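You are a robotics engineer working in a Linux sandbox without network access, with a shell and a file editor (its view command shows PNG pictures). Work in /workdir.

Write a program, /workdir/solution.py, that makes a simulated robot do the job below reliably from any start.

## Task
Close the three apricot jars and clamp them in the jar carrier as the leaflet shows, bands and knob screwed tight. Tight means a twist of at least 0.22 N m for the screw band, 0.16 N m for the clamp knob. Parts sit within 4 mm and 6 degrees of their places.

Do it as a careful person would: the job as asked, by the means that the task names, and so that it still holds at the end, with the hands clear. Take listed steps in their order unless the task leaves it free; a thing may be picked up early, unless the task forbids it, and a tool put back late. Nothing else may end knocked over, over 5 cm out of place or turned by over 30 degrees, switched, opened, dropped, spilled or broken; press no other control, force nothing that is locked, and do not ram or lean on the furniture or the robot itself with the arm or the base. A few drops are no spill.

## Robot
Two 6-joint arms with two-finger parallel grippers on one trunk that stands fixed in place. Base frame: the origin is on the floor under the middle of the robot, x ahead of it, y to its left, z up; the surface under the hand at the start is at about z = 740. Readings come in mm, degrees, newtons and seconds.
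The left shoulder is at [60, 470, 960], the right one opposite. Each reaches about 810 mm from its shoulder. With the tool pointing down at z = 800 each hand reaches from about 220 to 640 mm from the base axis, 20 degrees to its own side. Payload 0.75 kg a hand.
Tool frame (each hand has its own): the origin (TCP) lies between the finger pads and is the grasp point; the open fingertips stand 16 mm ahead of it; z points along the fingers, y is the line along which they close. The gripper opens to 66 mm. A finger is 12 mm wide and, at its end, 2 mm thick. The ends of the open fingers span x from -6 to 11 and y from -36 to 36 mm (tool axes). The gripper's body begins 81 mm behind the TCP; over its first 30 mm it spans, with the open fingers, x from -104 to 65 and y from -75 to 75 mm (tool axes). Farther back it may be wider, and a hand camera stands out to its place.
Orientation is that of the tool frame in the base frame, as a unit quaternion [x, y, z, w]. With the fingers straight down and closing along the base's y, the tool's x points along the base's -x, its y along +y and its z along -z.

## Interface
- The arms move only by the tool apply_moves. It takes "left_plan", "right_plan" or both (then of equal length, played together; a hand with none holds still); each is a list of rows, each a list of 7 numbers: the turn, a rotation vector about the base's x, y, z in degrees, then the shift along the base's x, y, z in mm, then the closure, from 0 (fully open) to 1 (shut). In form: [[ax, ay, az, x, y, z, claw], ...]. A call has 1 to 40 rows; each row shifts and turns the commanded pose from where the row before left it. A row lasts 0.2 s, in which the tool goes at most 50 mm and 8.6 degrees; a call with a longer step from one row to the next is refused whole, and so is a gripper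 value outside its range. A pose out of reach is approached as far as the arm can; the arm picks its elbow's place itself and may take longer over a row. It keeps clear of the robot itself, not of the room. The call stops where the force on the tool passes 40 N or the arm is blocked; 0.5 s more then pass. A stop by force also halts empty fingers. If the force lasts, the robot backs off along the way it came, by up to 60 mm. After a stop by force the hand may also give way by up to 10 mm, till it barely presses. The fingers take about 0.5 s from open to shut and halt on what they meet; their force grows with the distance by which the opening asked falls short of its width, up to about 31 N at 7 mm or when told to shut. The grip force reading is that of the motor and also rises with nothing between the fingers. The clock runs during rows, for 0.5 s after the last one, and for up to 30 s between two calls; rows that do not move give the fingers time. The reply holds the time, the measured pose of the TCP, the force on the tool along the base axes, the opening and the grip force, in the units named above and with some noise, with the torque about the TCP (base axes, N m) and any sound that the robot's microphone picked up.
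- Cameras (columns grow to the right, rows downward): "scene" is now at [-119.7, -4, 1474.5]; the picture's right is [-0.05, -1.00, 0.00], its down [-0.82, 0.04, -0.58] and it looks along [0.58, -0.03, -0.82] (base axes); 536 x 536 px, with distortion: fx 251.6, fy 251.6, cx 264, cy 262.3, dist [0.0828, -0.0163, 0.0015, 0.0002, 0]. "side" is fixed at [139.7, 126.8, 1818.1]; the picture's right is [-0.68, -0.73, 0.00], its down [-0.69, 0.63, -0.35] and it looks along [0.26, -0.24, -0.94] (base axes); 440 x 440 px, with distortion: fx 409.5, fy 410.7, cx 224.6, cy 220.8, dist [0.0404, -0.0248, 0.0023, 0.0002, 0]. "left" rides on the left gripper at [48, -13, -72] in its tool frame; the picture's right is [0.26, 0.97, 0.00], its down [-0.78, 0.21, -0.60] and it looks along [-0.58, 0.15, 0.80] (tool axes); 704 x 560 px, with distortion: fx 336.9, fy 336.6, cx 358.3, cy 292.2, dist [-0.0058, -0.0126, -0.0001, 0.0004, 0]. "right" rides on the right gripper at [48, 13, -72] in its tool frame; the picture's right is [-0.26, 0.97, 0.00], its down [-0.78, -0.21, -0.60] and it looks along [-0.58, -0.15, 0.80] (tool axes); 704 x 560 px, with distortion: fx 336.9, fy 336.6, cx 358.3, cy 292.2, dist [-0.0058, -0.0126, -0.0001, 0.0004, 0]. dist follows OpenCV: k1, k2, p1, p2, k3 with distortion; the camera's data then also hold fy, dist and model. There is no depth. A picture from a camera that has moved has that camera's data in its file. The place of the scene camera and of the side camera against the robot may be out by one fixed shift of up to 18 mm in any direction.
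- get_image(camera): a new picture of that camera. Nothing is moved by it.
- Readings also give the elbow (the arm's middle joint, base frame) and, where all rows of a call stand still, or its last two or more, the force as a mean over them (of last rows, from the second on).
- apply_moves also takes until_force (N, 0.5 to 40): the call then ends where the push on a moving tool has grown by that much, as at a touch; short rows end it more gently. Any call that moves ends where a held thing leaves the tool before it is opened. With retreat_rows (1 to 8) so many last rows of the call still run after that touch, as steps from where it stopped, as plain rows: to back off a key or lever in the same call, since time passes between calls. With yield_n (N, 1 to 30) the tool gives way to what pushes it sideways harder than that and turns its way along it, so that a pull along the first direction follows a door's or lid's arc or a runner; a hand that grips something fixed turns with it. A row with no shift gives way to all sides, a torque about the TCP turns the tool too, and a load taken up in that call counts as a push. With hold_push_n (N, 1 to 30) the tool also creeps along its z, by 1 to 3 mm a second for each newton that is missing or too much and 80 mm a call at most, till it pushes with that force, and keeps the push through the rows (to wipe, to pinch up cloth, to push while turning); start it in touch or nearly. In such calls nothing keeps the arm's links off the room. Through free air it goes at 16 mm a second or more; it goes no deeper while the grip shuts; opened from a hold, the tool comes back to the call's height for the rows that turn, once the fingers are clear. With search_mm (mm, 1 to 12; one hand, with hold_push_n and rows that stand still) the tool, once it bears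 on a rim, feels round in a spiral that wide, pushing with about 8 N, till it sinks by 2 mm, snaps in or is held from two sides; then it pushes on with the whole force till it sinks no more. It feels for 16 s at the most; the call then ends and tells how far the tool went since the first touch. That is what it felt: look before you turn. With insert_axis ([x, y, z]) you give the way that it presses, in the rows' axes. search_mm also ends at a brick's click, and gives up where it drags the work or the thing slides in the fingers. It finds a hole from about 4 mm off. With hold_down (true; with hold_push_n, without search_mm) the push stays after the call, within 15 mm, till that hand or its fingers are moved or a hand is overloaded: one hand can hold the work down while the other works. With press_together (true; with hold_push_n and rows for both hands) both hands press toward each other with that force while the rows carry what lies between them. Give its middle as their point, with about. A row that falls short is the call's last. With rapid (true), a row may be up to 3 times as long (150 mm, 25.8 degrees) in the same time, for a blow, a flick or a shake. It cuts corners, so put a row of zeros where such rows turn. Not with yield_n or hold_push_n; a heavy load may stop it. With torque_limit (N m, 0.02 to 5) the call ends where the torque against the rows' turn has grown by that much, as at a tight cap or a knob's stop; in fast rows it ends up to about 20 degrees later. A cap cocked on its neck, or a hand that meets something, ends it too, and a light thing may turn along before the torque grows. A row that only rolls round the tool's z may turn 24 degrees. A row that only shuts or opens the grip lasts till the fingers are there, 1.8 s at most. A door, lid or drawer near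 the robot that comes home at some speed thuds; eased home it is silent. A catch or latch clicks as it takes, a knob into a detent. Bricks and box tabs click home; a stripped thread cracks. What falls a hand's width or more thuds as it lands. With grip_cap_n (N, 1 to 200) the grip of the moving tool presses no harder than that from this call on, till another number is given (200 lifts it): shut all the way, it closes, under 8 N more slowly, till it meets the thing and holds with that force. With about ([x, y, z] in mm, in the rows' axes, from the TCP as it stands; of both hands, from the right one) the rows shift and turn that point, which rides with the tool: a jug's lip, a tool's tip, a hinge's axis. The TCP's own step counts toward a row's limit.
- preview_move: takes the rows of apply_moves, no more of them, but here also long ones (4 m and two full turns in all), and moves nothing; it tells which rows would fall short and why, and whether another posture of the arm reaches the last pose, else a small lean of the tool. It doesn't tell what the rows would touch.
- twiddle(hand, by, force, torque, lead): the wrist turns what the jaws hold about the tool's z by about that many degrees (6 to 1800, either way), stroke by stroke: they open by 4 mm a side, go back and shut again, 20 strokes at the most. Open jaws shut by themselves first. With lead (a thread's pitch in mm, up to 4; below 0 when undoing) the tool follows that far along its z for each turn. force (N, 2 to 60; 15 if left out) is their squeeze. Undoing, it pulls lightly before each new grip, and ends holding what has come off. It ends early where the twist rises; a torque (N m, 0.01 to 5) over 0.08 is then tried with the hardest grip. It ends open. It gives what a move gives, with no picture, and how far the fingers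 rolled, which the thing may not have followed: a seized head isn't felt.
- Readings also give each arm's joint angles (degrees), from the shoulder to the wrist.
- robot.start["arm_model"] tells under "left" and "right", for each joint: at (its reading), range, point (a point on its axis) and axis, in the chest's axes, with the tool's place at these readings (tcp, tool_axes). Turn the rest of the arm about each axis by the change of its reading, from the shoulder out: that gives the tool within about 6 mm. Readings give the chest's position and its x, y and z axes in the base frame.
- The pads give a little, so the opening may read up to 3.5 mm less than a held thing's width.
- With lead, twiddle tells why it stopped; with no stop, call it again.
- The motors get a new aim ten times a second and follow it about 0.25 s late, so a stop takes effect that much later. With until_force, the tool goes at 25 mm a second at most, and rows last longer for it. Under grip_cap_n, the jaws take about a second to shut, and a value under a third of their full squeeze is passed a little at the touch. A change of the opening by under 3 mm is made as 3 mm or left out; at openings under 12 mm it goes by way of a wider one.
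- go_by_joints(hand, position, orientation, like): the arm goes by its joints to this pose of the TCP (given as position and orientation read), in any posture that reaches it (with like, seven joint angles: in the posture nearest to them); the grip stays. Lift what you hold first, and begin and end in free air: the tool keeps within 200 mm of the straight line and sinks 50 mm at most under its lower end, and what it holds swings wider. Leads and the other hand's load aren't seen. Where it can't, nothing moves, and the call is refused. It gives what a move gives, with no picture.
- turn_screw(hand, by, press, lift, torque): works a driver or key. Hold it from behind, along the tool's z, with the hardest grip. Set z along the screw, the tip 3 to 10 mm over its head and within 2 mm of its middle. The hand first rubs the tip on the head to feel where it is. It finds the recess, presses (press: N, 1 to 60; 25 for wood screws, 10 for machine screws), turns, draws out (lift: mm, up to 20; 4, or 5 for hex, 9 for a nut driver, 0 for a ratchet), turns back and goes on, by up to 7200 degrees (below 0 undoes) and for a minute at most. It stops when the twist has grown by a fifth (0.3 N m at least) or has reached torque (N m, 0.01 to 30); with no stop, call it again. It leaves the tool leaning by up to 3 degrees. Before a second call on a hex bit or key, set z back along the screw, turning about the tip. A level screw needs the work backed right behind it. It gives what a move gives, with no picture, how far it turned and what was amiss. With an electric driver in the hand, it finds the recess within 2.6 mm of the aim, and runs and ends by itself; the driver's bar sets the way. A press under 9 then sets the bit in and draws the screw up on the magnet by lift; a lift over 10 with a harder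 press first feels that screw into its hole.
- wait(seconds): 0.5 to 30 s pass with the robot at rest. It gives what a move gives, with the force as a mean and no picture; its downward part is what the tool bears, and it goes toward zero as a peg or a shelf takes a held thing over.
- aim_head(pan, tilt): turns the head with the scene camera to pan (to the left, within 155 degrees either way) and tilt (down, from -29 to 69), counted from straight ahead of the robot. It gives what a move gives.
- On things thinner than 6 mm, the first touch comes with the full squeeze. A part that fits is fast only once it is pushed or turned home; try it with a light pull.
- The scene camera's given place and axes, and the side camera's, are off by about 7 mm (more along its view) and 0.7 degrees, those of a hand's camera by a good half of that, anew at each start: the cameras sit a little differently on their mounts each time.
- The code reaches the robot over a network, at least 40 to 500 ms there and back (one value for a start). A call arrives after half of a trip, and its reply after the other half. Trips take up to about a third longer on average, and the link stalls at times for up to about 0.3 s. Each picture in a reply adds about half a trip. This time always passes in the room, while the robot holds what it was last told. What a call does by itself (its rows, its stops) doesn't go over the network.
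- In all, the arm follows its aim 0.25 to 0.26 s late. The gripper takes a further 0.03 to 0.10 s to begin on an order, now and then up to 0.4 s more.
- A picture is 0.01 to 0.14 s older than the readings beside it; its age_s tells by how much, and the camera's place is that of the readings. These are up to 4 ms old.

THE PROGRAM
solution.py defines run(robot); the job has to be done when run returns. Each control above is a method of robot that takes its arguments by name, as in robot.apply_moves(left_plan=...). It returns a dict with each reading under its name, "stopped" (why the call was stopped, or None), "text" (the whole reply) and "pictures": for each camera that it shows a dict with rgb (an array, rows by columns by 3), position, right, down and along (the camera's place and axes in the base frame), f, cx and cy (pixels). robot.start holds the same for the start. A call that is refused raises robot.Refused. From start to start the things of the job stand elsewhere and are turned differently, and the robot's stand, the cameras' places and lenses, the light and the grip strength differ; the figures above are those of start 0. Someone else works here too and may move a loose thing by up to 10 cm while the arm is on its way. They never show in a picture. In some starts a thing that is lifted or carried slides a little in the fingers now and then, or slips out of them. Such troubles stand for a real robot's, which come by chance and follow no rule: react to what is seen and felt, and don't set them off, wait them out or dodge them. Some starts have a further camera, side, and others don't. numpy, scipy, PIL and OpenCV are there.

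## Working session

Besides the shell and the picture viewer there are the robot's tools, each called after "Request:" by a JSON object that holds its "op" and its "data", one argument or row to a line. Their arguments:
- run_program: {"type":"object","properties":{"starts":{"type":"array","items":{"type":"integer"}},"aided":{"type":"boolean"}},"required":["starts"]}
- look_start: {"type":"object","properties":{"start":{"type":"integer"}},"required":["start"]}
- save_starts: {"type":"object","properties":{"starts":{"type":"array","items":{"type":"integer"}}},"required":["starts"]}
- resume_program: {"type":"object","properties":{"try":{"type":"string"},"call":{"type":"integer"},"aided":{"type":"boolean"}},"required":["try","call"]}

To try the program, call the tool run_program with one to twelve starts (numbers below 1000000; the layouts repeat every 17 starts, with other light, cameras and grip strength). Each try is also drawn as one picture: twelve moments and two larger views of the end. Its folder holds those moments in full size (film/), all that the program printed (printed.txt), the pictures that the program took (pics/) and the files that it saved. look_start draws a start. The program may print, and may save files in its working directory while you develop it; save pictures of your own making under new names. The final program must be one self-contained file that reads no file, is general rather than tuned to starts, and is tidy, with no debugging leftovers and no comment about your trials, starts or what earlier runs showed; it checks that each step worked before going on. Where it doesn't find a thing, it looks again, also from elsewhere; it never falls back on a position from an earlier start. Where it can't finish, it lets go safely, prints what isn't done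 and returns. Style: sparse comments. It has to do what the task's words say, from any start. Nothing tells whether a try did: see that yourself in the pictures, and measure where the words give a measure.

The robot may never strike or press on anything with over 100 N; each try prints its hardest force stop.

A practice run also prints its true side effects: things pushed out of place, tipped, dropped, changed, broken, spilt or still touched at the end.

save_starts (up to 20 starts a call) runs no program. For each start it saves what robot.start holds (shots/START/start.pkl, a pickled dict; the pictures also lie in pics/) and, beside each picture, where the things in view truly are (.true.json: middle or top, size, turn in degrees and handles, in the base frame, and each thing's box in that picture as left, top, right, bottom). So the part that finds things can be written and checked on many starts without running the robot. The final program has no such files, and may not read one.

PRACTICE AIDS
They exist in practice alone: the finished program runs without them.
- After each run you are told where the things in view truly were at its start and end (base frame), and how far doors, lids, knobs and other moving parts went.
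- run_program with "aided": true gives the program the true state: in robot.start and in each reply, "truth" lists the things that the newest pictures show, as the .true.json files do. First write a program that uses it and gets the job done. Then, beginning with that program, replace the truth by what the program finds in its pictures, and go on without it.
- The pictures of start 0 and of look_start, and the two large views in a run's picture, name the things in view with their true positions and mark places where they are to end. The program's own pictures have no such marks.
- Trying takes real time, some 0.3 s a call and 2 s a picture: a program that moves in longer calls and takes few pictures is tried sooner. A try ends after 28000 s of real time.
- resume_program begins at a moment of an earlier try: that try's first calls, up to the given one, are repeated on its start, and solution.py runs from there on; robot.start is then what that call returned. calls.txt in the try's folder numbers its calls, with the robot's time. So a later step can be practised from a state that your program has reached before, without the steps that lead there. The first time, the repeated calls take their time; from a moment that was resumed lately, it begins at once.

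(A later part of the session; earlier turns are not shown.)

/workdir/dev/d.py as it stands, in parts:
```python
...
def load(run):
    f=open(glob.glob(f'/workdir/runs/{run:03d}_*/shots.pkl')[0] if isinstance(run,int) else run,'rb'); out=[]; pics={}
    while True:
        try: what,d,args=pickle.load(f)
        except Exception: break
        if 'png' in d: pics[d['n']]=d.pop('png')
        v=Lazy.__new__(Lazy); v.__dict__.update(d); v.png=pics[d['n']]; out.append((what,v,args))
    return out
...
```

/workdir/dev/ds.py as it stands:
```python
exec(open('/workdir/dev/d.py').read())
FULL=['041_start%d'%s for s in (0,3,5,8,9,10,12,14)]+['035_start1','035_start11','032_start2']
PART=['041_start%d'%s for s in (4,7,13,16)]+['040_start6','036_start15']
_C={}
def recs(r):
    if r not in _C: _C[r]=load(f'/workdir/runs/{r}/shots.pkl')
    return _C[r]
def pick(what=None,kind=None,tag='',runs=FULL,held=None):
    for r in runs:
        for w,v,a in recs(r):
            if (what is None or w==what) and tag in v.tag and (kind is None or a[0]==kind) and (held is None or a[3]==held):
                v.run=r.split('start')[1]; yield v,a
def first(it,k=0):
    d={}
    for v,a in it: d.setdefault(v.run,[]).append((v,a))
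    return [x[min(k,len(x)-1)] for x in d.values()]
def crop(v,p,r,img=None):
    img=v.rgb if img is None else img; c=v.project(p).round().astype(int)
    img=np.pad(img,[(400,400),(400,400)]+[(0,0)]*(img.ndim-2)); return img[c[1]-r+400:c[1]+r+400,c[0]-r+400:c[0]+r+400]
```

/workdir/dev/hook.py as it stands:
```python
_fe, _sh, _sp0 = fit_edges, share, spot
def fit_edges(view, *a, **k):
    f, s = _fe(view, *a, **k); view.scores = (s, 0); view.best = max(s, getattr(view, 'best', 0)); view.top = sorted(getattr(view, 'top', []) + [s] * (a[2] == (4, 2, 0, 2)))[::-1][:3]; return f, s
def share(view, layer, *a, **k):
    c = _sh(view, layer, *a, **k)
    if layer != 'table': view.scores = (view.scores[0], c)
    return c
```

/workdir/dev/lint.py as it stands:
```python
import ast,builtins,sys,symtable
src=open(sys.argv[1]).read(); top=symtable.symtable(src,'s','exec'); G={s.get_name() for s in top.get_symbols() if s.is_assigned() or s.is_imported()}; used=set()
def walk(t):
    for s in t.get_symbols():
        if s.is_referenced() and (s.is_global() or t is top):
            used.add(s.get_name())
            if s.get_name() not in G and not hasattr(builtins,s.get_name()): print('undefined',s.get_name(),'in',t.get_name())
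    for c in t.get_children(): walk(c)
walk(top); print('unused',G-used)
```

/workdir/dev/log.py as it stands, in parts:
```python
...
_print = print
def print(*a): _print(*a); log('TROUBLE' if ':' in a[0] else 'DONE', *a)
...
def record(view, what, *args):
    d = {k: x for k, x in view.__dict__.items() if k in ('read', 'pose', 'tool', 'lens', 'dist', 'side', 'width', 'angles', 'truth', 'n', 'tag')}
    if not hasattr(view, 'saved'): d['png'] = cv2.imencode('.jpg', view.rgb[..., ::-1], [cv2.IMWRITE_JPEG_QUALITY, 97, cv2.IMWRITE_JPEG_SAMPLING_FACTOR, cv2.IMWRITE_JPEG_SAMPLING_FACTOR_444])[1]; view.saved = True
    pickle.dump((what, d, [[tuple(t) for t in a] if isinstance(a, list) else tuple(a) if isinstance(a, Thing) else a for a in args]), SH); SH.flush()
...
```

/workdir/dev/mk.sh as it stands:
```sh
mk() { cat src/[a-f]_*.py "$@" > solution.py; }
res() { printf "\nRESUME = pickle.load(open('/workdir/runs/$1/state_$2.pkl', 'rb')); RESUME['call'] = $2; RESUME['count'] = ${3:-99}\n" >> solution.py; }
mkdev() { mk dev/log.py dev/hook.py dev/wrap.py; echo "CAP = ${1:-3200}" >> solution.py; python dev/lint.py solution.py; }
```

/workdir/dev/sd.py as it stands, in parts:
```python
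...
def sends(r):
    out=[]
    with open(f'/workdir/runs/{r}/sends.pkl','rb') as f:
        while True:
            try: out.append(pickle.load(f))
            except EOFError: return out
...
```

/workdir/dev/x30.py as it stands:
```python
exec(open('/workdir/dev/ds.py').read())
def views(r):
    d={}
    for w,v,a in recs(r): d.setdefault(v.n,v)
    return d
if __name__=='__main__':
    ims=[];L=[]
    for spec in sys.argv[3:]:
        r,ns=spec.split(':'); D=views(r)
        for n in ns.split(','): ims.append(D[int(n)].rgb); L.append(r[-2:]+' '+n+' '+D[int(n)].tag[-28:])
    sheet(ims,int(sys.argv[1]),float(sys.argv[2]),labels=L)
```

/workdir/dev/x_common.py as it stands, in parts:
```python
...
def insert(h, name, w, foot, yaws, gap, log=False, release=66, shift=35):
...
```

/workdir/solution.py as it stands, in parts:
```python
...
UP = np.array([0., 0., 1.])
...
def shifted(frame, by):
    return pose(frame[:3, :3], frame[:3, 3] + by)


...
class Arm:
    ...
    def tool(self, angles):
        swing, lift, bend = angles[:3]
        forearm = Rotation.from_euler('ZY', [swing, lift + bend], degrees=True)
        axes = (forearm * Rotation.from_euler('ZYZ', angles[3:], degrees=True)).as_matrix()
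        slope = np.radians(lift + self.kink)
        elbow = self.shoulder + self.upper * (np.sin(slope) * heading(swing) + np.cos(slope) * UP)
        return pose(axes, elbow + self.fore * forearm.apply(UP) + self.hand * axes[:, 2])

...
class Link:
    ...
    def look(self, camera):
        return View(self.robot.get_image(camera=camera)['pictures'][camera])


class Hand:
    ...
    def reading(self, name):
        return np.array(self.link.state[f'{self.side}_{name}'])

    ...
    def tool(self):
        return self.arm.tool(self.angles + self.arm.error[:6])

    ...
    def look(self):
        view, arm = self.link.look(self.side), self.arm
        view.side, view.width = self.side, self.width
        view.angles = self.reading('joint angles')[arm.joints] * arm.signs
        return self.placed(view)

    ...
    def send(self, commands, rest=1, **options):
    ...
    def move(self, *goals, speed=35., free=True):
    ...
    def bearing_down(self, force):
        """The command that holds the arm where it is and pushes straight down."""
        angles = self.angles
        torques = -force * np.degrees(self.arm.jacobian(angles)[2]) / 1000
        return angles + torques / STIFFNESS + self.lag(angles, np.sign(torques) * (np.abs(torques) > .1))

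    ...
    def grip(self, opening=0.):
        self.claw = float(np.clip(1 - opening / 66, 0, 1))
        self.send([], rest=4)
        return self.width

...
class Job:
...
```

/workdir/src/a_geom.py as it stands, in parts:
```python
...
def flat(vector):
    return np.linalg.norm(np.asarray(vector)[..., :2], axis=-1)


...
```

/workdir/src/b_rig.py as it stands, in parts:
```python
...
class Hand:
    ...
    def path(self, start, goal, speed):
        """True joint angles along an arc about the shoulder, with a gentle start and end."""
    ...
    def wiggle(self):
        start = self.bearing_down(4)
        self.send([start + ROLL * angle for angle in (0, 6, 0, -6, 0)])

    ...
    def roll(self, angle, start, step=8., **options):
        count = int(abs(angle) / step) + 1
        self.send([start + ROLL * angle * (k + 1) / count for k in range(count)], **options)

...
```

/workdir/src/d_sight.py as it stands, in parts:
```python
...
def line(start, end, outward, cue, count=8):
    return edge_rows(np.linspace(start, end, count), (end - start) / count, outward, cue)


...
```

```bash
cd /workdir; awk '$2>762 && $2<776' runs/056_start84/calls.txt; awk '$2>683 && $2<694' runs/056_start80/calls.txt; for r in runs/055_* runs/056_*; do echo -n "${r#runs/} "; awk '/ pull /{printf "%s/%d ", substr($4,2), $5} /c fit\/find_in_carrier/{if(p){sub(/.*inspect/,""); printf " => %s", $0; p=0}} / pull /{p=1}' $r/out.txt; echo; done | cut -c1-330
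```

```text
501 762.6 s apply_moves
502 764.2 s apply_moves
503 765.7 s apply_moves
504 765.8 s get_image
505 766.9 s apply_moves
506 768.3 s apply_moves
507 770.2 s apply_moves
508 772.8 s apply_moves
509 774.0 s apply_moves
510 774.0 s get_image
511 775.3 s apply_moves
438 683.7 s apply_moves
439 685.4 s apply_moves
440 685.6 s get_image
441 687.0 s apply_moves
442 688.4 s apply_moves
443 690.0 s apply_moves
444 691.5 s apply_moves
445 692.7 s apply_moves
446 692.9 s get_image
055_start68 98.4/8 98.4/4 98.4/6 98.5/0 98.6/-3 98.2/-2 99.8/-2 00.1/-3 00.3/-4 00.8/-3 01.1/-2 02.5/-3 03.8/-3 96.7/7 96.7/4 96.7/1 96.8/-1 96.8/-1 96.8/-4 96.7/-5 96.4/-7 96.4/-7 96.8/-9 96.8/-10  =>  [-4.6 -4.   0.5  0.  -0.   3.7] 78
055_start69 95.0/2 95.0/0 95.0/-1 95.0/-3 94.5/-4 94.5/-5 94.4/-7 94.4/-7 94.4/-9 94.4/-10  =>  [-0.8  7.6 -0.3 -0.  -0.   5.5] 77
055_start70 96.6/3 96.6/3 96.6/0 96.6/-4 96.7/0 96.7/-2 96.8/-5 96.6/-6 96.2/-7 96.2/-9 96.4/-11  =>  [-6.3 -4.2  0.1 -0.1 -0.1  5.5] 74
055_start71 95.4/5 95.4/4 95.4/0 95.4/-3 95.6/-4 95.6/-2 95.5/-5 95.4/-5 95.5/-6 95.9/-9 95.9/-9 95.6/-10  =>  [-4.1 -4.   0.5 -0.2  0.1  2.9] 61
055_start72 94.7/2 94.7/1 94.7/0 94.8/-2 94.8/-3 94.5/-6 94.4/-6 94.3/-8 94.3/-8 94.3/-8 94.2/-10  =>  [-5.4 -3.6  0.2 -0.2  0.1  3.5] 59
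055_start73 93.7/5 93.7/5 93.7/3 93.8/-2 93.8/-4 93.7/-5 93.6/-4 93.6/-6 93.6/-7 93.8/-10 93.8/-10 93.8/-9 93.8/-12  =>  [-5.6 -5.1  0.2 -0.   0.   5.3] 75
055_start74 94.6/5 94.5/1 94.7/1 94.8/-1 94.8/-3 94.8/-3 94.8/-6 94.6/-6 94.6/-5 94.7/-6 94.7/-10  =>  [-4.4 -2.9 -0.5 -0.  -0.1  3.8] 82
055_start75 96.8/9 96.9/5 96.9/2 96.9/0 96.9/-2 96.9/-3 96.9/-2 97.2/-3 97.6/-3 99.0/-2 99.6/-3 01.5/-2 01.5/-3 02.4/-3 96.3/5 96.3/1 96.3/-1 96.3/-1 96.4/-4 96.4/-4 96.3/-7 96.3/-6 96.8/-8 96.8/-9 96.7/-10  =>  [-4.6 -4.9 -0.2  0.  -0.   3. ] 78
055_start76 99.7/5 99.7/3 99.5/1 99.5/1 98.8/-2 98.8/-3 98.9/-2 01.9/-2 02.0/-1 03.7/-1 03.9/-2 04.1/-3 05.5/-3 97.0/2 97.0/1 97.0/0 97.1/-3 97.1/-3 97.1/-4 96.9/-6 96.9/-6 97.1/-9 97.2/-10  =>  [-3.6 -3.2 -0.1  0.  -0.   4. ] 85
055_start77 96.2/10 96.2/8 96.2/1 96.2/2 96.3/-2 96.3/-1 96.7/-2 96.8/-2 98.0/-2 98.3/-2 98.5/-3 99.9/-3 00.2/-2 00.4/-2 03.0/-4 95.4/9 95.4/6 95.5/3 95.6/-1 95.6/0 95.7/0 95.4/-2 95.6/-5 95.6/-7 95.7/-7 96.0/-10  =>  [-5.2 -4.8  0.7 -0.3  0.   2.2] 63
055_start78 94.0/1 94.0/-2 94.0/-3 94.0/-2 94.0/-4 93.9/-4 93.8/-7 94.1/-8 94.2/-10  =>  [-4.3 -2.8  0.3 -0.1  0.3  7.8] 71
055_start79 97.5/3 97.5/2 97.7/0 97.7/-1 97.3/-3 97.3/-4 97.8/-3 97.9/-3 99.4/-3 00.9/-2 01.0/-2 02.4/-2 02.5/-2 02.6/-3 97.8/8 97.8/6 97.8/3 97.7/1 97.7/0 97.8/0 98.0/-1 98.6/-1 00.2/-1 00.3/-2 01.1/-2 02.2/-2 03.1/-3 96.3/5 96.3/3 96.3/0 96.4/-2 96.6/-4 96.5/-4 96.3/-5 96.2/-7 96.3/-8 96.4/-7 96.4/-10  =>  [-5.7 -7.3  0.3 -0.2
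056_start80 
056_start81 96.3/-1 96.4/-2 96.5/-2 96.2/-5 96.3/-5 96.3/-7 96.3/-7 96.4/-11  =>  [-6.4 -4.   0.2 -0.2  0.1  4.4] 57
056_start82 94.6/0 94.6/-2 94.8/-3 94.5/-6 94.5/-7 94.6/-5 94.7/-9 94.6/-9 94.8/-13  =>  [-5.3 -4.7 -0.6 -0.1  0.2  9.3] 63
056_start83 93.7/4 93.8/2 93.9/-3 93.9/-4 93.7/-6 93.9/-7 94.0/-9 94.2/-10  =>  [-3.7 -3.4 -0.1 -0.  -0.1  3.6] 73
056_start84 
056_start85 97.5/3 97.6/0 97.6/0 98.3/-4 98.5/-5 98.3/-7 98.1/-8 97.9/-10  =>  [-7.  -3.4  1.1 -0.2  0.1  3.7] 55
056_start86 94.4/2 94.4/0 94.5/-2 94.6/0 94.6/-1 94.6/-3 95.2/-9 94.9/-9 95.0/-12  =>  [0.7 4.8 0.7 0.2 0.2 1.6] 63
056_start87 93.7/1 93.7/-2 93.7/-2 93.8/-4 93.8/-7 94.1/-8 94.2/-9 94.2/-11  =>  [-5.6 -3.9  0.  -0.1 -0.1  5.4] 72
056_start88 
056_start89 95.4/1 95.4/-1 95.4/-2 95.6/-2 95.6/-3 95.5/-8 95.5/-8 95.6/-10  =>  [-4.4 -3.4 -0.3  0.  -0.1  4.3] 75
056_start90 95.7/1 95.7/0 95.7/-2 95.6/-5 95.5/-5 95.5/-6 95.8/-8 95.8/-10  =>  [-4.3 -3.7  0.7 -0.2  0.1  2.5] 56
056_start91 96.5/3 96.5/0 96.5/-1 96.6/-2 97.3/-5 97.2/-8 96.8/-7 96.9/-9 97.0/-11  =>  [-4.9 -2.6  0.7 -0.1  0.3  7.7] 66
```

```bash
cd /workdir; grep -n -A12 "def start_thread" old/src_053/f_job.py; ls runs | sed 's/_.*//' | uniq -c | tail -9; for r in runs/050_* runs/051_* runs/054*; do [ -f $r/out.txt ] || continue; echo -n "${r#runs/} "; awk '/ pull /{printf "%s/%s ", $4, $5} /c fit\/find_in_carrier/{if(p){sub(/.*inspect/,""); printf " => %s", $0; p=0}} / pull /{p=1}' $r/out.txt; echo; done | cut -c1-230
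```

```text
426:    def start_thread(self, hand):
427-        """Turns the knob and tries it with a light pull."""
428-        done, _ = self.stroke(hand, THREADS['knob'], [.05])
429-        height = hand.tool[2, 3]
430-        hand.send([hand.bearing_down(-4)], rest=2)
431-        if hand.tool[2, 3] - height < 2.2:
432-            return True
433-        hand.move(shifted(hand.tool, 5 * UP), speed=8.)
434-        hand.roll(-done, hand.command)
435-        return False
436-
437-    def tighten(self, kind, well=None):
438-        self.station_carrier()
     12 048
     12 049
     12 050
     12 051
      6 052
     12 053
      1 054
     12 055
     12 056
050_start42 0.1/  =>  [-0.2  0.4  0.2  0.1  0.   0.3] 92
050_start43 0.2/  =>  [-0.2 -0.2 -0.2  0.1 -0.1 -0.2] 88
050_start45 -0.2/  =>  [-1.3 -0.8  0.1 -0.1 -0.1  1.3] 89
050_start47 0.1/  =>  [-0.5 -0.6  0.   0.  -0.1  0. ] 83
050_start48 0.1/  =>  [-0.5  0.1 -1.5 -0.  -0.3 -0.1] 88
050_start49 0.5/  =>  [-1.3 -1.2 -0.3  0.1 -0.   0.2] 88
050_start50 -0.2/  =>  [-0.8  0.  -0.2 -0.1 -0.1  0.1] 90
050_start53 0.1/  =>  [-0.4 -0.5 -0.9  0.1 -0.  -0.1] 87
050_start54 0.1/  =>  [-0.6 -0.5 -0.6  0.  -0.2  0.5] 85
050_start55 0.1/  =>  [-1.4 -2.6 -0.   0.  -0.1  0.1] 90
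050_start56 -0.0/  =>  [-0.5 -0.4 -0.   0.1 -0.1  0.2] 88
050_start58 0.3/  =>  [-0.2 -0.4 -0.4  0.1 -0.1  0.2] 87
051_start1064 
051_start11073 0.2/  =>  [ 0.4 -0.1 -0.1 -0.  -0.1  0.3] 87
051_start12189 0.3/  =>  [-0.9 -0.1  0.6  0.1 -0.1 -0.6] 82
051_start13296 0.6/  =>  [-1.2 -1.4  0.5 -0.  -0.1  0. ] 84
051_start2201 0.2/  =>  [-2.7 -0.4  0.8  0.1 -0.   0. ] 74
051_start3307 0.0/  =>  [-1.2 -1.5 -0.2  0.1 -0.1 -0.3] 89
051_start4410 0.3/  =>  [-1.2 -0.4 -0.3  0.1 -0.   0.7] 93
051_start5520 0.2/  =>  [ 0.2  0.5  0.2  0.  -0.1  0.1] 84
051_start6631 0.0/  =>  [-0.7  1.6  0.6  0.  -0.  -0.1] 84
051_start7745 -0.1/  =>  [ 0.  -0.3 -0.7  0.  -0.2 -0.3] 86
051_start8852 0.1/  =>  [ 0.1 -0.4 -0.8  0.1 -0.1 -0.3] 88
051_start9967 0.0/  =>  [-0.8 -1.   0.1 -0.  -0.2 -0.1] 81
```

```bash
cd /workdir; cat > dev/exp3.py <<'E'
def run(robot):
    job = Job(robot); hand = job.hands['right']
    S = []
    with open('/workdir/runs/056_start84/sends.pkl', 'rb') as f:
        while True:
            try: S.append(pickle.load(f))
            except EOFError: break
    i = max(k for k, d in enumerate(S) if d['t1'] < 766.2)
    hand.command, hand.sag, hand.claw, hand.parked = S[i]['c1'], S[i + 1]['sag'], 1., False
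    def snap(name):
        v = hand.look(); record(v, 'x')
        _print(name, hand.tool[:3, 3], hand.width, hand.reading('contact_force'), [(t['centre'], t.get('tilt')) for t in v.truth if 'band' in t['name'] and t['centre'][2] > 770])
    snap('held')
    hand.send([hand.bearing_down(0)]); snap('relaxed')
    hand.grip(64.4); snap('open')
    for k in range(5):
        hand.move(shifted(hand.tool, 5 * UP), speed=5.); snap('up')
E
. dev/mk.sh; mk dev/log.py dev/hook.py dev/wrap.py dev/exp3.py; res 056_start84 473; tail -2 solution.py
```

```text
RESUME = pickle.load(open('/workdir/runs/056_start84/state_473.pkl', 'rb')); RESUME['call'] = 473; RESUME['count'] = 99
```

Request:
{"op": "resume_program", "data": {
  "try": "056_start84",
  "call": 504,
  "aided": true
}}

```text
start 84: the program ran to its end; ended at 775 s after 15 calls; force stops 0; side effects: none; picture: runs/057_start84/film.png
truly, at the start (base frame, mm): jar carrier middle [392.0, 41.0, 806.0], turned 31.0 degrees; apricot jar middle [648.0, 174.0, 785.0], turned 48.0 degrees; sealing lid middle [647.0, -217.0, 746.0], turned 65.0 degrees; apricot jar middle [470.0, 274.0, 785.0], turned 1.0 degrees; sealing lid middle [647.0, -336.0, 746.0], turned -169.0 degrees; apricot jar middle [265.0, 211.0, 785.0], turned 169.0 degrees; sealing lid middle [346.0, -147.0, 746.0], turned 161.0 degrees; clamp star middle [563.0, 442.0, 748.0], turned 31.0 degrees; screw band middle [324.0, -276.0, 750.0], turned -166.0 degrees; screw band middle [414.0, -274.0, 750.0], turned -62.0 degrees; screw band middle [602.0, -103.0, 750.0], turned 162.0 degrees; clamp knob middle [550.0, 21.0, 754.0], turned -1.0 degrees
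truly, at the end (base frame, mm): jar carrier middle [299.0, 3.0, 806.0], turned 31.0 degrees; apricot jar middle [273.0, -41.0, 793.0], turned -45.0 degrees; sealing lid middle [274.0, -42.0, 838.0], turned 103.0 degrees; apricot jar middle [271.0, 47.0, 793.0], turned -33.0 degrees; sealing lid middle [271.0, 46.0, 838.0], turned -61.0 degrees; apricot jar middle [351.0, 5.0, 793.0], turned -140.0 degrees; sealing lid middle [350.0, 5.0, 838.0], turned 115.0 degrees; clamp star middle [563.0, 442.0, 748.0], turned 31.0 degrees; screw band middle [344.0, 4.0, 846.0], turned 149.0 degrees; screw band middle [414.0, -274.0, 750.0], turned -62.0 degrees; screw band middle [602.0, -103.0, 750.0], turned 162.0 degrees; clamp knob middle [550.0, 21.0, 754.0], turned -1.0 degrees
held [357.4   5.1 855.1] 52.9 [10.7 16.7  1. ] [([353.0, 7.0, 847.0], 2)]
relaxed [357.5   5.2 855.2] 52.9 [-0.2  1.8 -1.5] [([353.0, 7.0, 847.0], 2)]
open [357.6   5.3 855.5] 64.0 [ 1.7  3.2 -1.1] [([342.0, 2.0, 846.0], 35)]
up [358.7   6.5 863.3] 64.0 [ 1.9  2.6 -5.9] [([343.0, 3.0, 845.0], 33)]
up [359.5   7.6 870.9] 64.0 [ 3.7  3.7 -5.4] [([344.0, 4.0, 846.0], 30)]
up [359.9   8.  876.4] 64.0 [ 0.9  0.4 -5. ] [([344.0, 4.0, 846.0], 30)]
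up [359.6   7.6 880.5] 64.0 [ 1.4  3.  -5.4] [([344.0, 4.0, 846.0], 30)]
up [360.    8.  885.3] 64.0 [ 1.   0.8 -5.8] [([344.0, 4.0, 846.0], 30)]
```

```bash
cd /workdir; cat > dev/exp3.py <<'E'
def prepare(robot, name, t):
    job = Job(robot); hand = job.hands['right']
    S = []
    with open(f'/workdir/runs/{name}/sends.pkl', 'rb') as f:
        while True:
            try: S.append(pickle.load(f))
            except EOFError: break
    i = max(k for k, d in enumerate(S) if d['t1'] < t)
    hand.command, hand.sag, hand.claw, hand.parked = S[i]['c1'], S[i + 1]['sag'], 1., False
    def snap(name):
        v = hand.look(); record(v, 'x')
        _print(name, hand.tool[:3, 3], hand.width, hand.reading('grasp_force'), hand.reading('contact_force').round(), *[(t['name'][-4:], *map(int, t['centre']), t.get('tilt')) for t in v.truth if flat(np.array(t['centre']) - [352, 3, 0]) < 45])
    return job, hand, snap
E
cat > tmp/e.py <<'E'
def run(robot):
    job, hand, snap = prepare(robot, '056_start84', 766.2)
    snap('held')
    hand.send([hand.bearing_down(0)]); snap('relaxed')
    for w in (48, 51, 54, 57, 60, 64):
        hand.grip(w); snap(w)
E
. dev/mk.sh; mk dev/log.py dev/hook.py dev/wrap.py dev/exp3.py tmp/e.py; res 056_start84 473; python dev/x30.py 3 .8 057_start84:1,3,8
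```

```text
(no output)
```

Request:
{"op": "resume_program", "data": {
  "try": "056_start84",
  "call": 504,
  "aided": true
}}

```text
start 84: the program ran to its end; ended at 777 s after 15 calls; force stops 0; side effects: none; picture: runs/058_start84/film.png
truly, at the start (base frame, mm): jar carrier middle [392.0, 41.0, 806.0], turned 31.0 degrees; apricot jar middle [648.0, 174.0, 785.0], turned 48.0 degrees; sealing lid middle [647.0, -217.0, 746.0], turned 65.0 degrees; apricot jar middle [470.0, 274.0, 785.0], turned 1.0 degrees; sealing lid middle [647.0, -336.0, 746.0], turned -169.0 degrees; apricot jar middle [265.0, 211.0, 785.0], turned 169.0 degrees; sealing lid middle [346.0, -147.0, 746.0], turned 161.0 degrees; clamp star middle [563.0, 442.0, 748.0], turned 31.0 degrees; screw band middle [324.0, -276.0, 750.0], turned -166.0 degrees; screw band middle [414.0, -274.0, 750.0], turned -62.0 degrees; screw band middle [602.0, -103.0, 750.0], turned 162.0 degrees; clamp knob middle [550.0, 21.0, 754.0], turned -1.0 degrees
truly, at the end (base frame, mm): jar carrier middle [299.0, 3.0, 806.0], turned 31.0 degrees; apricot jar middle [273.0, -41.0, 793.0], turned -45.0 degrees; sealing lid middle [274.0, -42.0, 838.0], turned 103.0 degrees; apricot jar middle [271.0, 47.0, 793.0], turned -33.0 degrees; sealing lid middle [271.0, 46.0, 838.0], turned -61.0 degrees; apricot jar middle [351.0, 5.0, 793.0], turned -140.0 degrees; sealing lid middle [352.0, 6.0, 838.0], turned 114.0 degrees; clamp star middle [563.0, 442.0, 748.0], turned 31.0 degrees; screw band middle [356.0, 7.0, 845.0], turned 152.0 degrees; screw band middle [414.0, -274.0, 750.0], turned -62.0 degrees; screw band middle [602.0, -103.0, 750.0], turned 162.0 degrees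; clamp knob middle [550.0, 21.0, 754.0], turned -1.0 degrees
held [357.6   5.3 855.4] 52.9 20.2 [10. 16. -0.] (' jar', 351, 5, 793, 0) (' lid', 352, 6, 839, 0) ('band', 353, 7, 847, 2)
relaxed [357.7   5.4 855.5] 52.9 19.5 [ 0.  1. -2.] (' jar', 351, 5, 793, 0) (' lid', 352, 6, 839, 0) ('band', 353, 7, 847, 2)
48 [357.7   5.5 855.7] 52.9 20.0 [ 1.  1. -1.] (' jar', 351, 5, 793, 0) (' lid', 352, 6, 839, 0) ('band', 353, 7, 848, 2)
51 [357.9   5.5 855.9] 53.3 8.9 [ 1.  2. -1.] (' jar', 351, 5, 793, 0) (' lid', 352, 6, 839, 0) ('band', 353, 7, 848, 2)
54 [357.7   5.1 856. ] 53.8 18.5 [-2. -1. -1.] (' jar', 351, 5, 793, 0) (' lid', 352, 6, 838, 0) ('band', 356, 7, 845, 26)
57 [358.2   5.6 856.2] 56.5 0.0 [ 4.  5. -1.] (' jar', 351, 5, 793, 0) (' lid', 352, 6, 838, 0) ('band', 356, 7, 845, 25)
60 [358.1   5.6 856.4] 59.4 0.1 [-4. -6. -1.] (' jar', 351, 5, 793, 0) (' lid', 352, 6, 838, 0) ('band', 356, 7, 845, 25)
64 [358.1   5.8 856.4] 63.4 0.1 [-4. -6.  0.] (' jar', 351, 5, 793, 0) (' lid', 352, 6, 838, 0) ('band', 356, 7, 845, 25)
```

View /workdir/tmp/m.png

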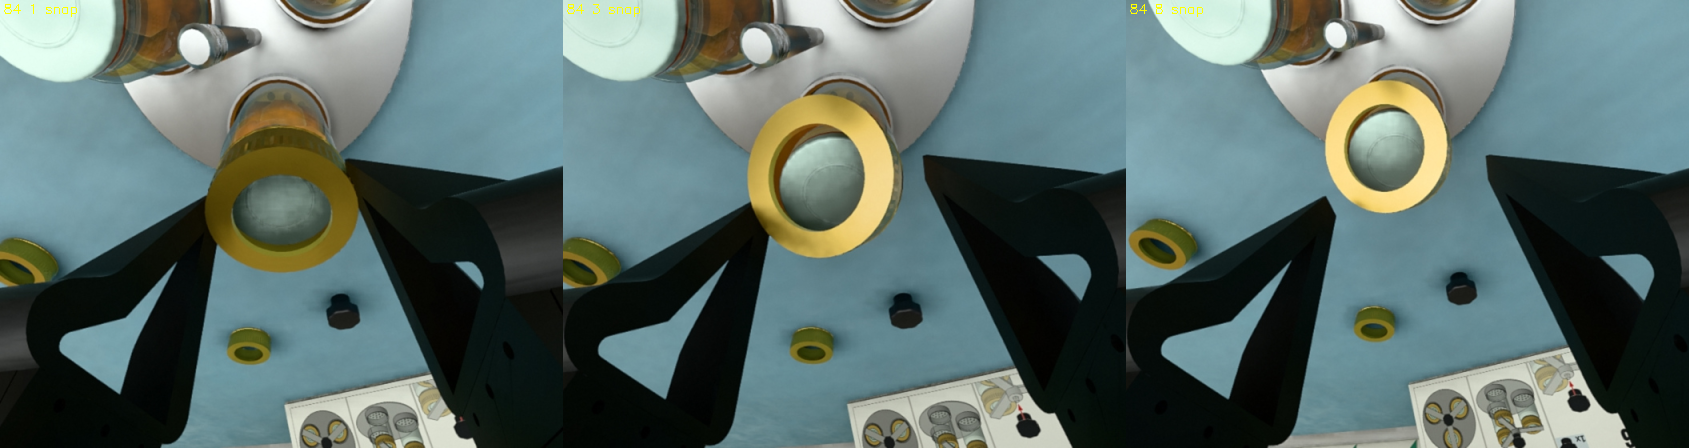

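```bash
cd /workdir; cat > dev/x31.py <<'E'
import sys; sys.path.insert(0,'dev')
from sd import *
import os
for r in sorted(glob.glob('/workdir/runs/05[56]_*')):
    r=os.path.basename(r); S=sends(r); line=None
    for d in S:
        n=d['names']
        if d['load']==sys.argv[1] and 'set_on' in n and n[-2:]!=['settle','nudge'] and n[-2:]!=['settle','move']:
            if line is None: line=[]
            line.append(('W' if 'wiggle' in n else '')+'%.1f'%(d['p'][2]-float(sys.argv[2])))
        elif line is not None and n[-1]=='release':
            k=max([i for i,x in enumerate(line) if x[0]=='W'][:1]+[len(line)])
            w=[i for i,x in enumerate(line) if x[0]=='W']
            print(r[4:],d['side'][0],' '.join(line[max((w[0] if w else len(line))-3,0):]),'=> %.1f'%(d['p'][2]-float(sys.argv[2])), 'Fz %.0f'%d['F0'][2]); line=None
E
python dev/x31.py band 854 | cut -c1-150 | awk '{printf "%s | ", $0; if(NR%2==0) print ""}'
cat > tmp/e.py <<'E'
def run(robot):
    job, hand, snap = prepare(robot, '056_start84', 766.2)
    snap('held')
    hand.wiggle(); snap('wiggled')
    for k in range(3):
        hand.roll(20, hand.bearing_down(3), step=7.5); snap('rolled')
    hand.grip(64); snap('open')
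E
. dev/mk.sh; mk dev/log.py dev/hook.py dev/wrap.py dev/exp3.py tmp/e.py; res 056_start84 473
```

```text
start68 r 3.7 0.7 0.3 => 0.4 Fz 7 | start68 r 2.4 1.7 1.6 => 1.7 Fz 10 | 
start68 r 1.0 1.1 0.9 => 1.9 Fz 9 | start69 r 3.3 3.3 -0.0 => 0.1 Fz 6 | 
start69 r 3.2 3.0 3.2 W-0.5 => -0.5 Fz 6 | start69 l 3.8 2.7 0.1 => 0.2 Fz 9 | 
start70 r 3.6 3.0 -0.8 => -0.7 Fz 5 | start70 r 6.9 5.4 0.8 => 0.8 Fz 0 | 
start70 r 3.5 3.1 -0.2 => -0.1 Fz 10 | start71 r 3.3 2.2 -0.1 => -0.1 Fz 2 | 
start71 r 2.8 2.7 -1.6 => -1.2 Fz 7 | start71 r 6.0 2.5 -1.6 => -1.5 Fz 4 | 
start72 r 2.4 2.8 2.3 => 1.6 Fz 9 | start72 r 6.3 3.2 0.2 => 0.3 Fz 2 | 
start72 r 5.6 3.7 0.4 => 0.5 Fz 4 | start73 r 2.4 -0.1 -1.2 => -1.3 Fz 6 | 
start73 r 10.5 10.4 11.5 W3.3 -0.5 => 0.1 Fz 10 | start73 r 4.2 4.2 -0.2 => -0.3 Fz 4 | 
start74 r 6.4 1.2 -1.2 => -1.2 Fz 2 | start74 r 1.9 2.4 2.3 W-2.2 => -2.1 Fz 4 | 
start74 r 3.2 1.3 -1.7 => -0.9 Fz 1 | start75 r 4.7 1.6 1.0 => 1.1 Fz 3 | 
start75 r 5.0 1.1 1.0 => 1.1 Fz 3 | start75 r 4.7 3.0 1.3 => 1.3 Fz 2 | 
start76 r 2.8 2.1 2.6 W-0.9 => 2.2 Fz 7 | start76 r 4.6 4.8 1.3 => 1.3 Fz 6 | 
start76 r 2.5 2.2 1.5 => 1.6 Fz 5 | start77 r 3.4 2.8 -0.8 => -0.7 Fz 2 | 
start77 r 11.3 11.0 10.4 W0.8 => 0.7 Fz 4 | start77 r 1.4 1.4 1.3 => 1.4 Fz 9 | 
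start78 r 2.1 1.3 -1.6 => -1.6 Fz 3 | start78 r 2.2 2.1 2.1 W-2.2 => -2.2 Fz 9 | 
start78 r 2.6 2.3 -0.5 => -0.6 Fz 9 | start79 r 4.3 1.1 -0.3 => -0.4 Fz 4 | 
start79 r 5.0 2.9 -0.7 => -0.8 Fz 2 | start79 r 7.2 3.7 0.4 => 0.5 Fz -3 | 
start80 r 3.7 0.9 -0.5 => 3.0 Fz 2 | start80 r 1.9 1.7 -1.4 => -1.3 Fz 4 | 
start80 r 4.0 4.0 4.2 W-0.5 => -0.3 Fz 8 | start81 r 3.1 3.0 3.0 W-0.4 => -0.2 Fz 8 | 
start81 r 3.4 2.2 -1.1 => -1.0 Fz 1 | start81 r 7.1 3.1 -0.2 => -0.2 Fz 2 | 
start82 r 3.1 2.1 -0.8 => -0.7 Fz 5 | start82 r 3.1 0.5 -1.5 => -2.6 Fz 3 | 
start82 r 6.2 2.3 -1.7 => -2.2 Fz 3 | start83 r 2.5 1.2 0.0 => 0.3 Fz 2 | 
start83 r 3.4 1.7 -1.2 => -1.2 Fz 7 | start83 r 3.2 3.0 0.3 => 0.3 Fz 12 | 
start84 r 1.2 0.9 1.2 => 1.4 Fz 2 | start84 r 7.1 5.3 -0.0 => -0.0 Fz -2 | 
start84 r 4.0 1.6 -0.1 => -0.0 Fz 4 | start85 r 0.1 0.0 -0.4 => -0.2 Fz 7 | 
start85 r 1.1 1.1 1.1 => 1.3 Fz 6 | start85 r 3.2 -0.2 -0.3 => -0.2 Fz 6 | 
start86 r 10.7 4.7 0.8 => 0.8 Fz 4 | start86 r 10.2 3.7 0.4 => 0.7 Fz 6 | 
start86 l 5.5 1.4 -0.8 => -0.7 Fz 6 | start87 r 5.1 3.2 -0.8 => -0.8 Fz 3 | 
start87 r 6.1 2.9 -0.6 => -0.1 Fz 8 | start87 r 2.9 1.6 -1.3 => -1.3 Fz 5 | 
start88 r 8.2 2.1 -0.9 => -0.9 Fz 4 | start88 r 1.0 1.4 -1.9 => -0.5 Fz 3 | 
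start88 r 7.6 3.2 -0.2 => -0.2 Fz 5 | start89 r 5.4 2.6 -0.1 => -0.0 Fz 4 | 
start89 r 1.9 1.6 -1.2 => 1.5 Fz 4 | start89 r 5.5 3.3 -0.1 => -0.1 Fz 1 | 
start90 r 1.9 0.3 -0.8 => -0.9 Fz 2 | start90 r 6.2 2.2 -0.6 => -0.6 Fz 4 | 
start90 r 4.6 3.2 -0.2 => -0.2 Fz 3 | start91 r 8.2 2.3 0.2 => 2.4 Fz 4 | 
start91 r 3.5 1.4 -0.2 => 0.5 Fz -3 | start91 r 3.9 2.7 -0.2 => -0.1 Fz 5 | 
```

Request:
{"op": "resume_program", "data": {
  "try": "056_start84",
  "call": 504,
  "aided": true
}}

```text
start 84: the program ran to its end; ended at 775 s after 11 calls; force stops 0; side effects: none; picture: runs/059_start84/film.png
truly, at the start (base frame, mm): jar carrier middle [392.0, 41.0, 806.0], turned 31.0 degrees; apricot jar middle [648.0, 174.0, 785.0], turned 48.0 degrees; sealing lid middle [647.0, -217.0, 746.0], turned 65.0 degrees; apricot jar middle [470.0, 274.0, 785.0], turned 1.0 degrees; sealing lid middle [647.0, -336.0, 746.0], turned -169.0 degrees; apricot jar middle [265.0, 211.0, 785.0], turned 169.0 degrees; sealing lid middle [346.0, -147.0, 746.0], turned 161.0 degrees; clamp star middle [563.0, 442.0, 748.0], turned 31.0 degrees; screw band middle [324.0, -276.0, 750.0], turned -166.0 degrees; screw band middle [414.0, -274.0, 750.0], turned -62.0 degrees; screw band middle [602.0, -103.0, 750.0], turned 162.0 degrees; clamp knob middle [550.0, 21.0, 754.0], turned -1.0 degrees
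truly, at the end (base frame, mm): jar carrier middle [299.0, 3.0, 806.0], turned 31.0 degrees; apricot jar middle [273.0, -41.0, 793.0], turned -45.0 degrees; sealing lid middle [274.0, -42.0, 838.0], turned 103.0 degrees; apricot jar middle [271.0, 47.0, 793.0], turned -33.0 degrees; sealing lid middle [271.0, 46.0, 838.0], turned -61.0 degrees; apricot jar middle [351.0, 5.0, 793.0], turned -139.0 degrees; sealing lid middle [352.0, 6.0, 838.0], turned 114.0 degrees; clamp star middle [563.0, 442.0, 748.0], turned 31.0 degrees; screw band middle [351.0, 5.0, 843.0], turned 104.0 degrees; screw band middle [414.0, -274.0, 750.0], turned -62.0 degrees; screw band middle [602.0, -103.0, 750.0], turned 162.0 degrees; clamp knob middle [550.0, 21.0, 754.0], turned -1.0 degrees
held [357.6   5.3 855.4] 52.9 20.2 [10. 16. -0.] (' jar', 351, 5, 793, 0) (' lid', 352, 6, 839, 0) ('band', 353, 7, 847, 2)
wiggled [356.8   4.  851.6] 52.9 19.6 [-10. -13.   4.] (' jar', 351, 5, 793, 0) (' lid', 352, 6, 839, 0) ('band', 351, 5, 844, 0)
rolled [356.9   4.1 851.2] 52.9 19.6 [-0.  0.  9.] (' jar', 351, 5, 793, 0) (' lid', 352, 6, 839, 0) ('band', 351, 5, 844, 0)
rolled [356.8   3.9 851. ] 52.9 19.9 [-0. -1.  8.] (' jar', 351, 5, 793, 0) (' lid', 352, 6, 839, 0) ('band', 351, 5, 844, 0)
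rolled [357.    3.8 850.4] 52.9 20.1 [ 4.  7. 10.] (' jar', 351, 5, 793, 0) (' lid', 352, 6, 838, 0) ('band', 351, 5, 843, 0)
open [357.    3.9 850.5] 63.8 0.1 [-2. -4. -1.] (' jar', 351, 5, 793, 0) (' lid', 352, 6, 838, 0) ('band', 351, 5, 843, 0)
```

```bash
cd /workdir; grep -h "TROUBLE\|unsettled" runs/056_start8{1,7,9}/out.txt | cut -c1-170; head -12 runs/056_start81/out.txt | cut -c1-200; cat > dev/x32.py <<'E'
import sys; sys.path.insert(0,'dev')
from sd import *
r,t0,t1=sys.argv[1],float(sys.argv[2]),float(sys.argv[3])
np.set_printoptions(precision=1,floatmode='fixed')
for d in sends(r):
    if t0<=d['t1']<=t1: print('%.0f %s %-13s'%(d['t1'],d['side'][0],'/'.join(d['names'][-2:])[-13:]),d['p'],'F',d['F'].round().astype(int),'mv',(d['a1']-d['a0'])[:5],'lead',(d['c1']-d['a1'])[:5],'sag',d['sag'][:5],'STOP' if d['stopped'] else '')
E
```

```text
139 #28 TROUBLE setting up the carrier: the left arm does not reach [ 225.  519. 1070.]
863 #144 unsettled r set_on [-0.6 -0.5 -0.5 -0.2  0.3 -0. ] sag [ 0.2 -0.4  0.9  0.1 -0.7 -0. ]
1362 #166 TROUBLE setting on the star: the left arm was stopped in row 6 (left hand): the held thing left the tool
1439 #182 TROUBLE setting on the star: the left arm was stopped in row 6 (left hand): the held thing left the tool
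1902 #221 TROUBLE tightening the knob: the right hand does not get to its place
429 #82 TROUBLE setting on jar 3: the left arm was stopped in row 5 (left hand): the held thing left the tool
940 #167 unsettled r set_on [ 1.1 -0.5  0.1 -0.2 -0.3 -0.4] sag [ 0.   0.2 -0.2  0.   0.1  0.1]
1222 #174 unsettled r tighten [ 0.8  0.6 -2.2 -0.3  0.2 -0.1] sag [-0.   0.1 -0.1 -0.   0.   0.1]
1417 #177 TROUBLE tightening band 3: the left hand does not get to its place
517 #92 TROUBLE setting on jar 3: the jar is not where it was
1543 #191 unsettled l seize [-1.   1.  -2.3  0.2  0.3  0.2] sag [-0.2  0.5  0.3  0.  -0.1 -0.1]
1807 #208 TROUBLE tightening the knob: the right hand does not get to its place
47 #14 found [567.6 100. ] 13 [[48.9 30.6 30. ]]
79 #26 cal [11] [579.4  72.1] -109.0
79 #26 stock l(654,-94) l(690,-180) b(543,-222) b(316,-297) b(407,-96) k(531,-358) s(653,317) l(433,230) j(380,128) j(267,299) j(548,572)
79 #26 setting up the carrier call 63
99 #28 c station_carrier/carry_carrier/grab [-0.1  0.4 -0.4  0.2 -0.2 -0.2] 60
139 #28 TROUBLE setting up the carrier: the left arm does not reach [ 225.  519. 1070.]
184 #42 found [311.   -0.3] -16 [[75.6 75.6 36.6]]
225 #56 cal [11, 14] [309.4   0.2] -136.0
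225 #56 stock l(655,-96) l(690,-183) b(408,-96) b(544,-224) s(651,316) k(530,-360) l(432,230) j(548,570) b(312,-296) j(379,128) j(266,298)
225 #56 setting up the carrier call 152
244 #58 c station_carrier/turn_carrier/grab [ 0.6  0.1 -0.1  0.  -0.  -0. ] 84
271 #59 c <lambda>/station_carrier/inspect [ 1.   1.2 -0.3 -0.1  0.  -0.4] 84
```

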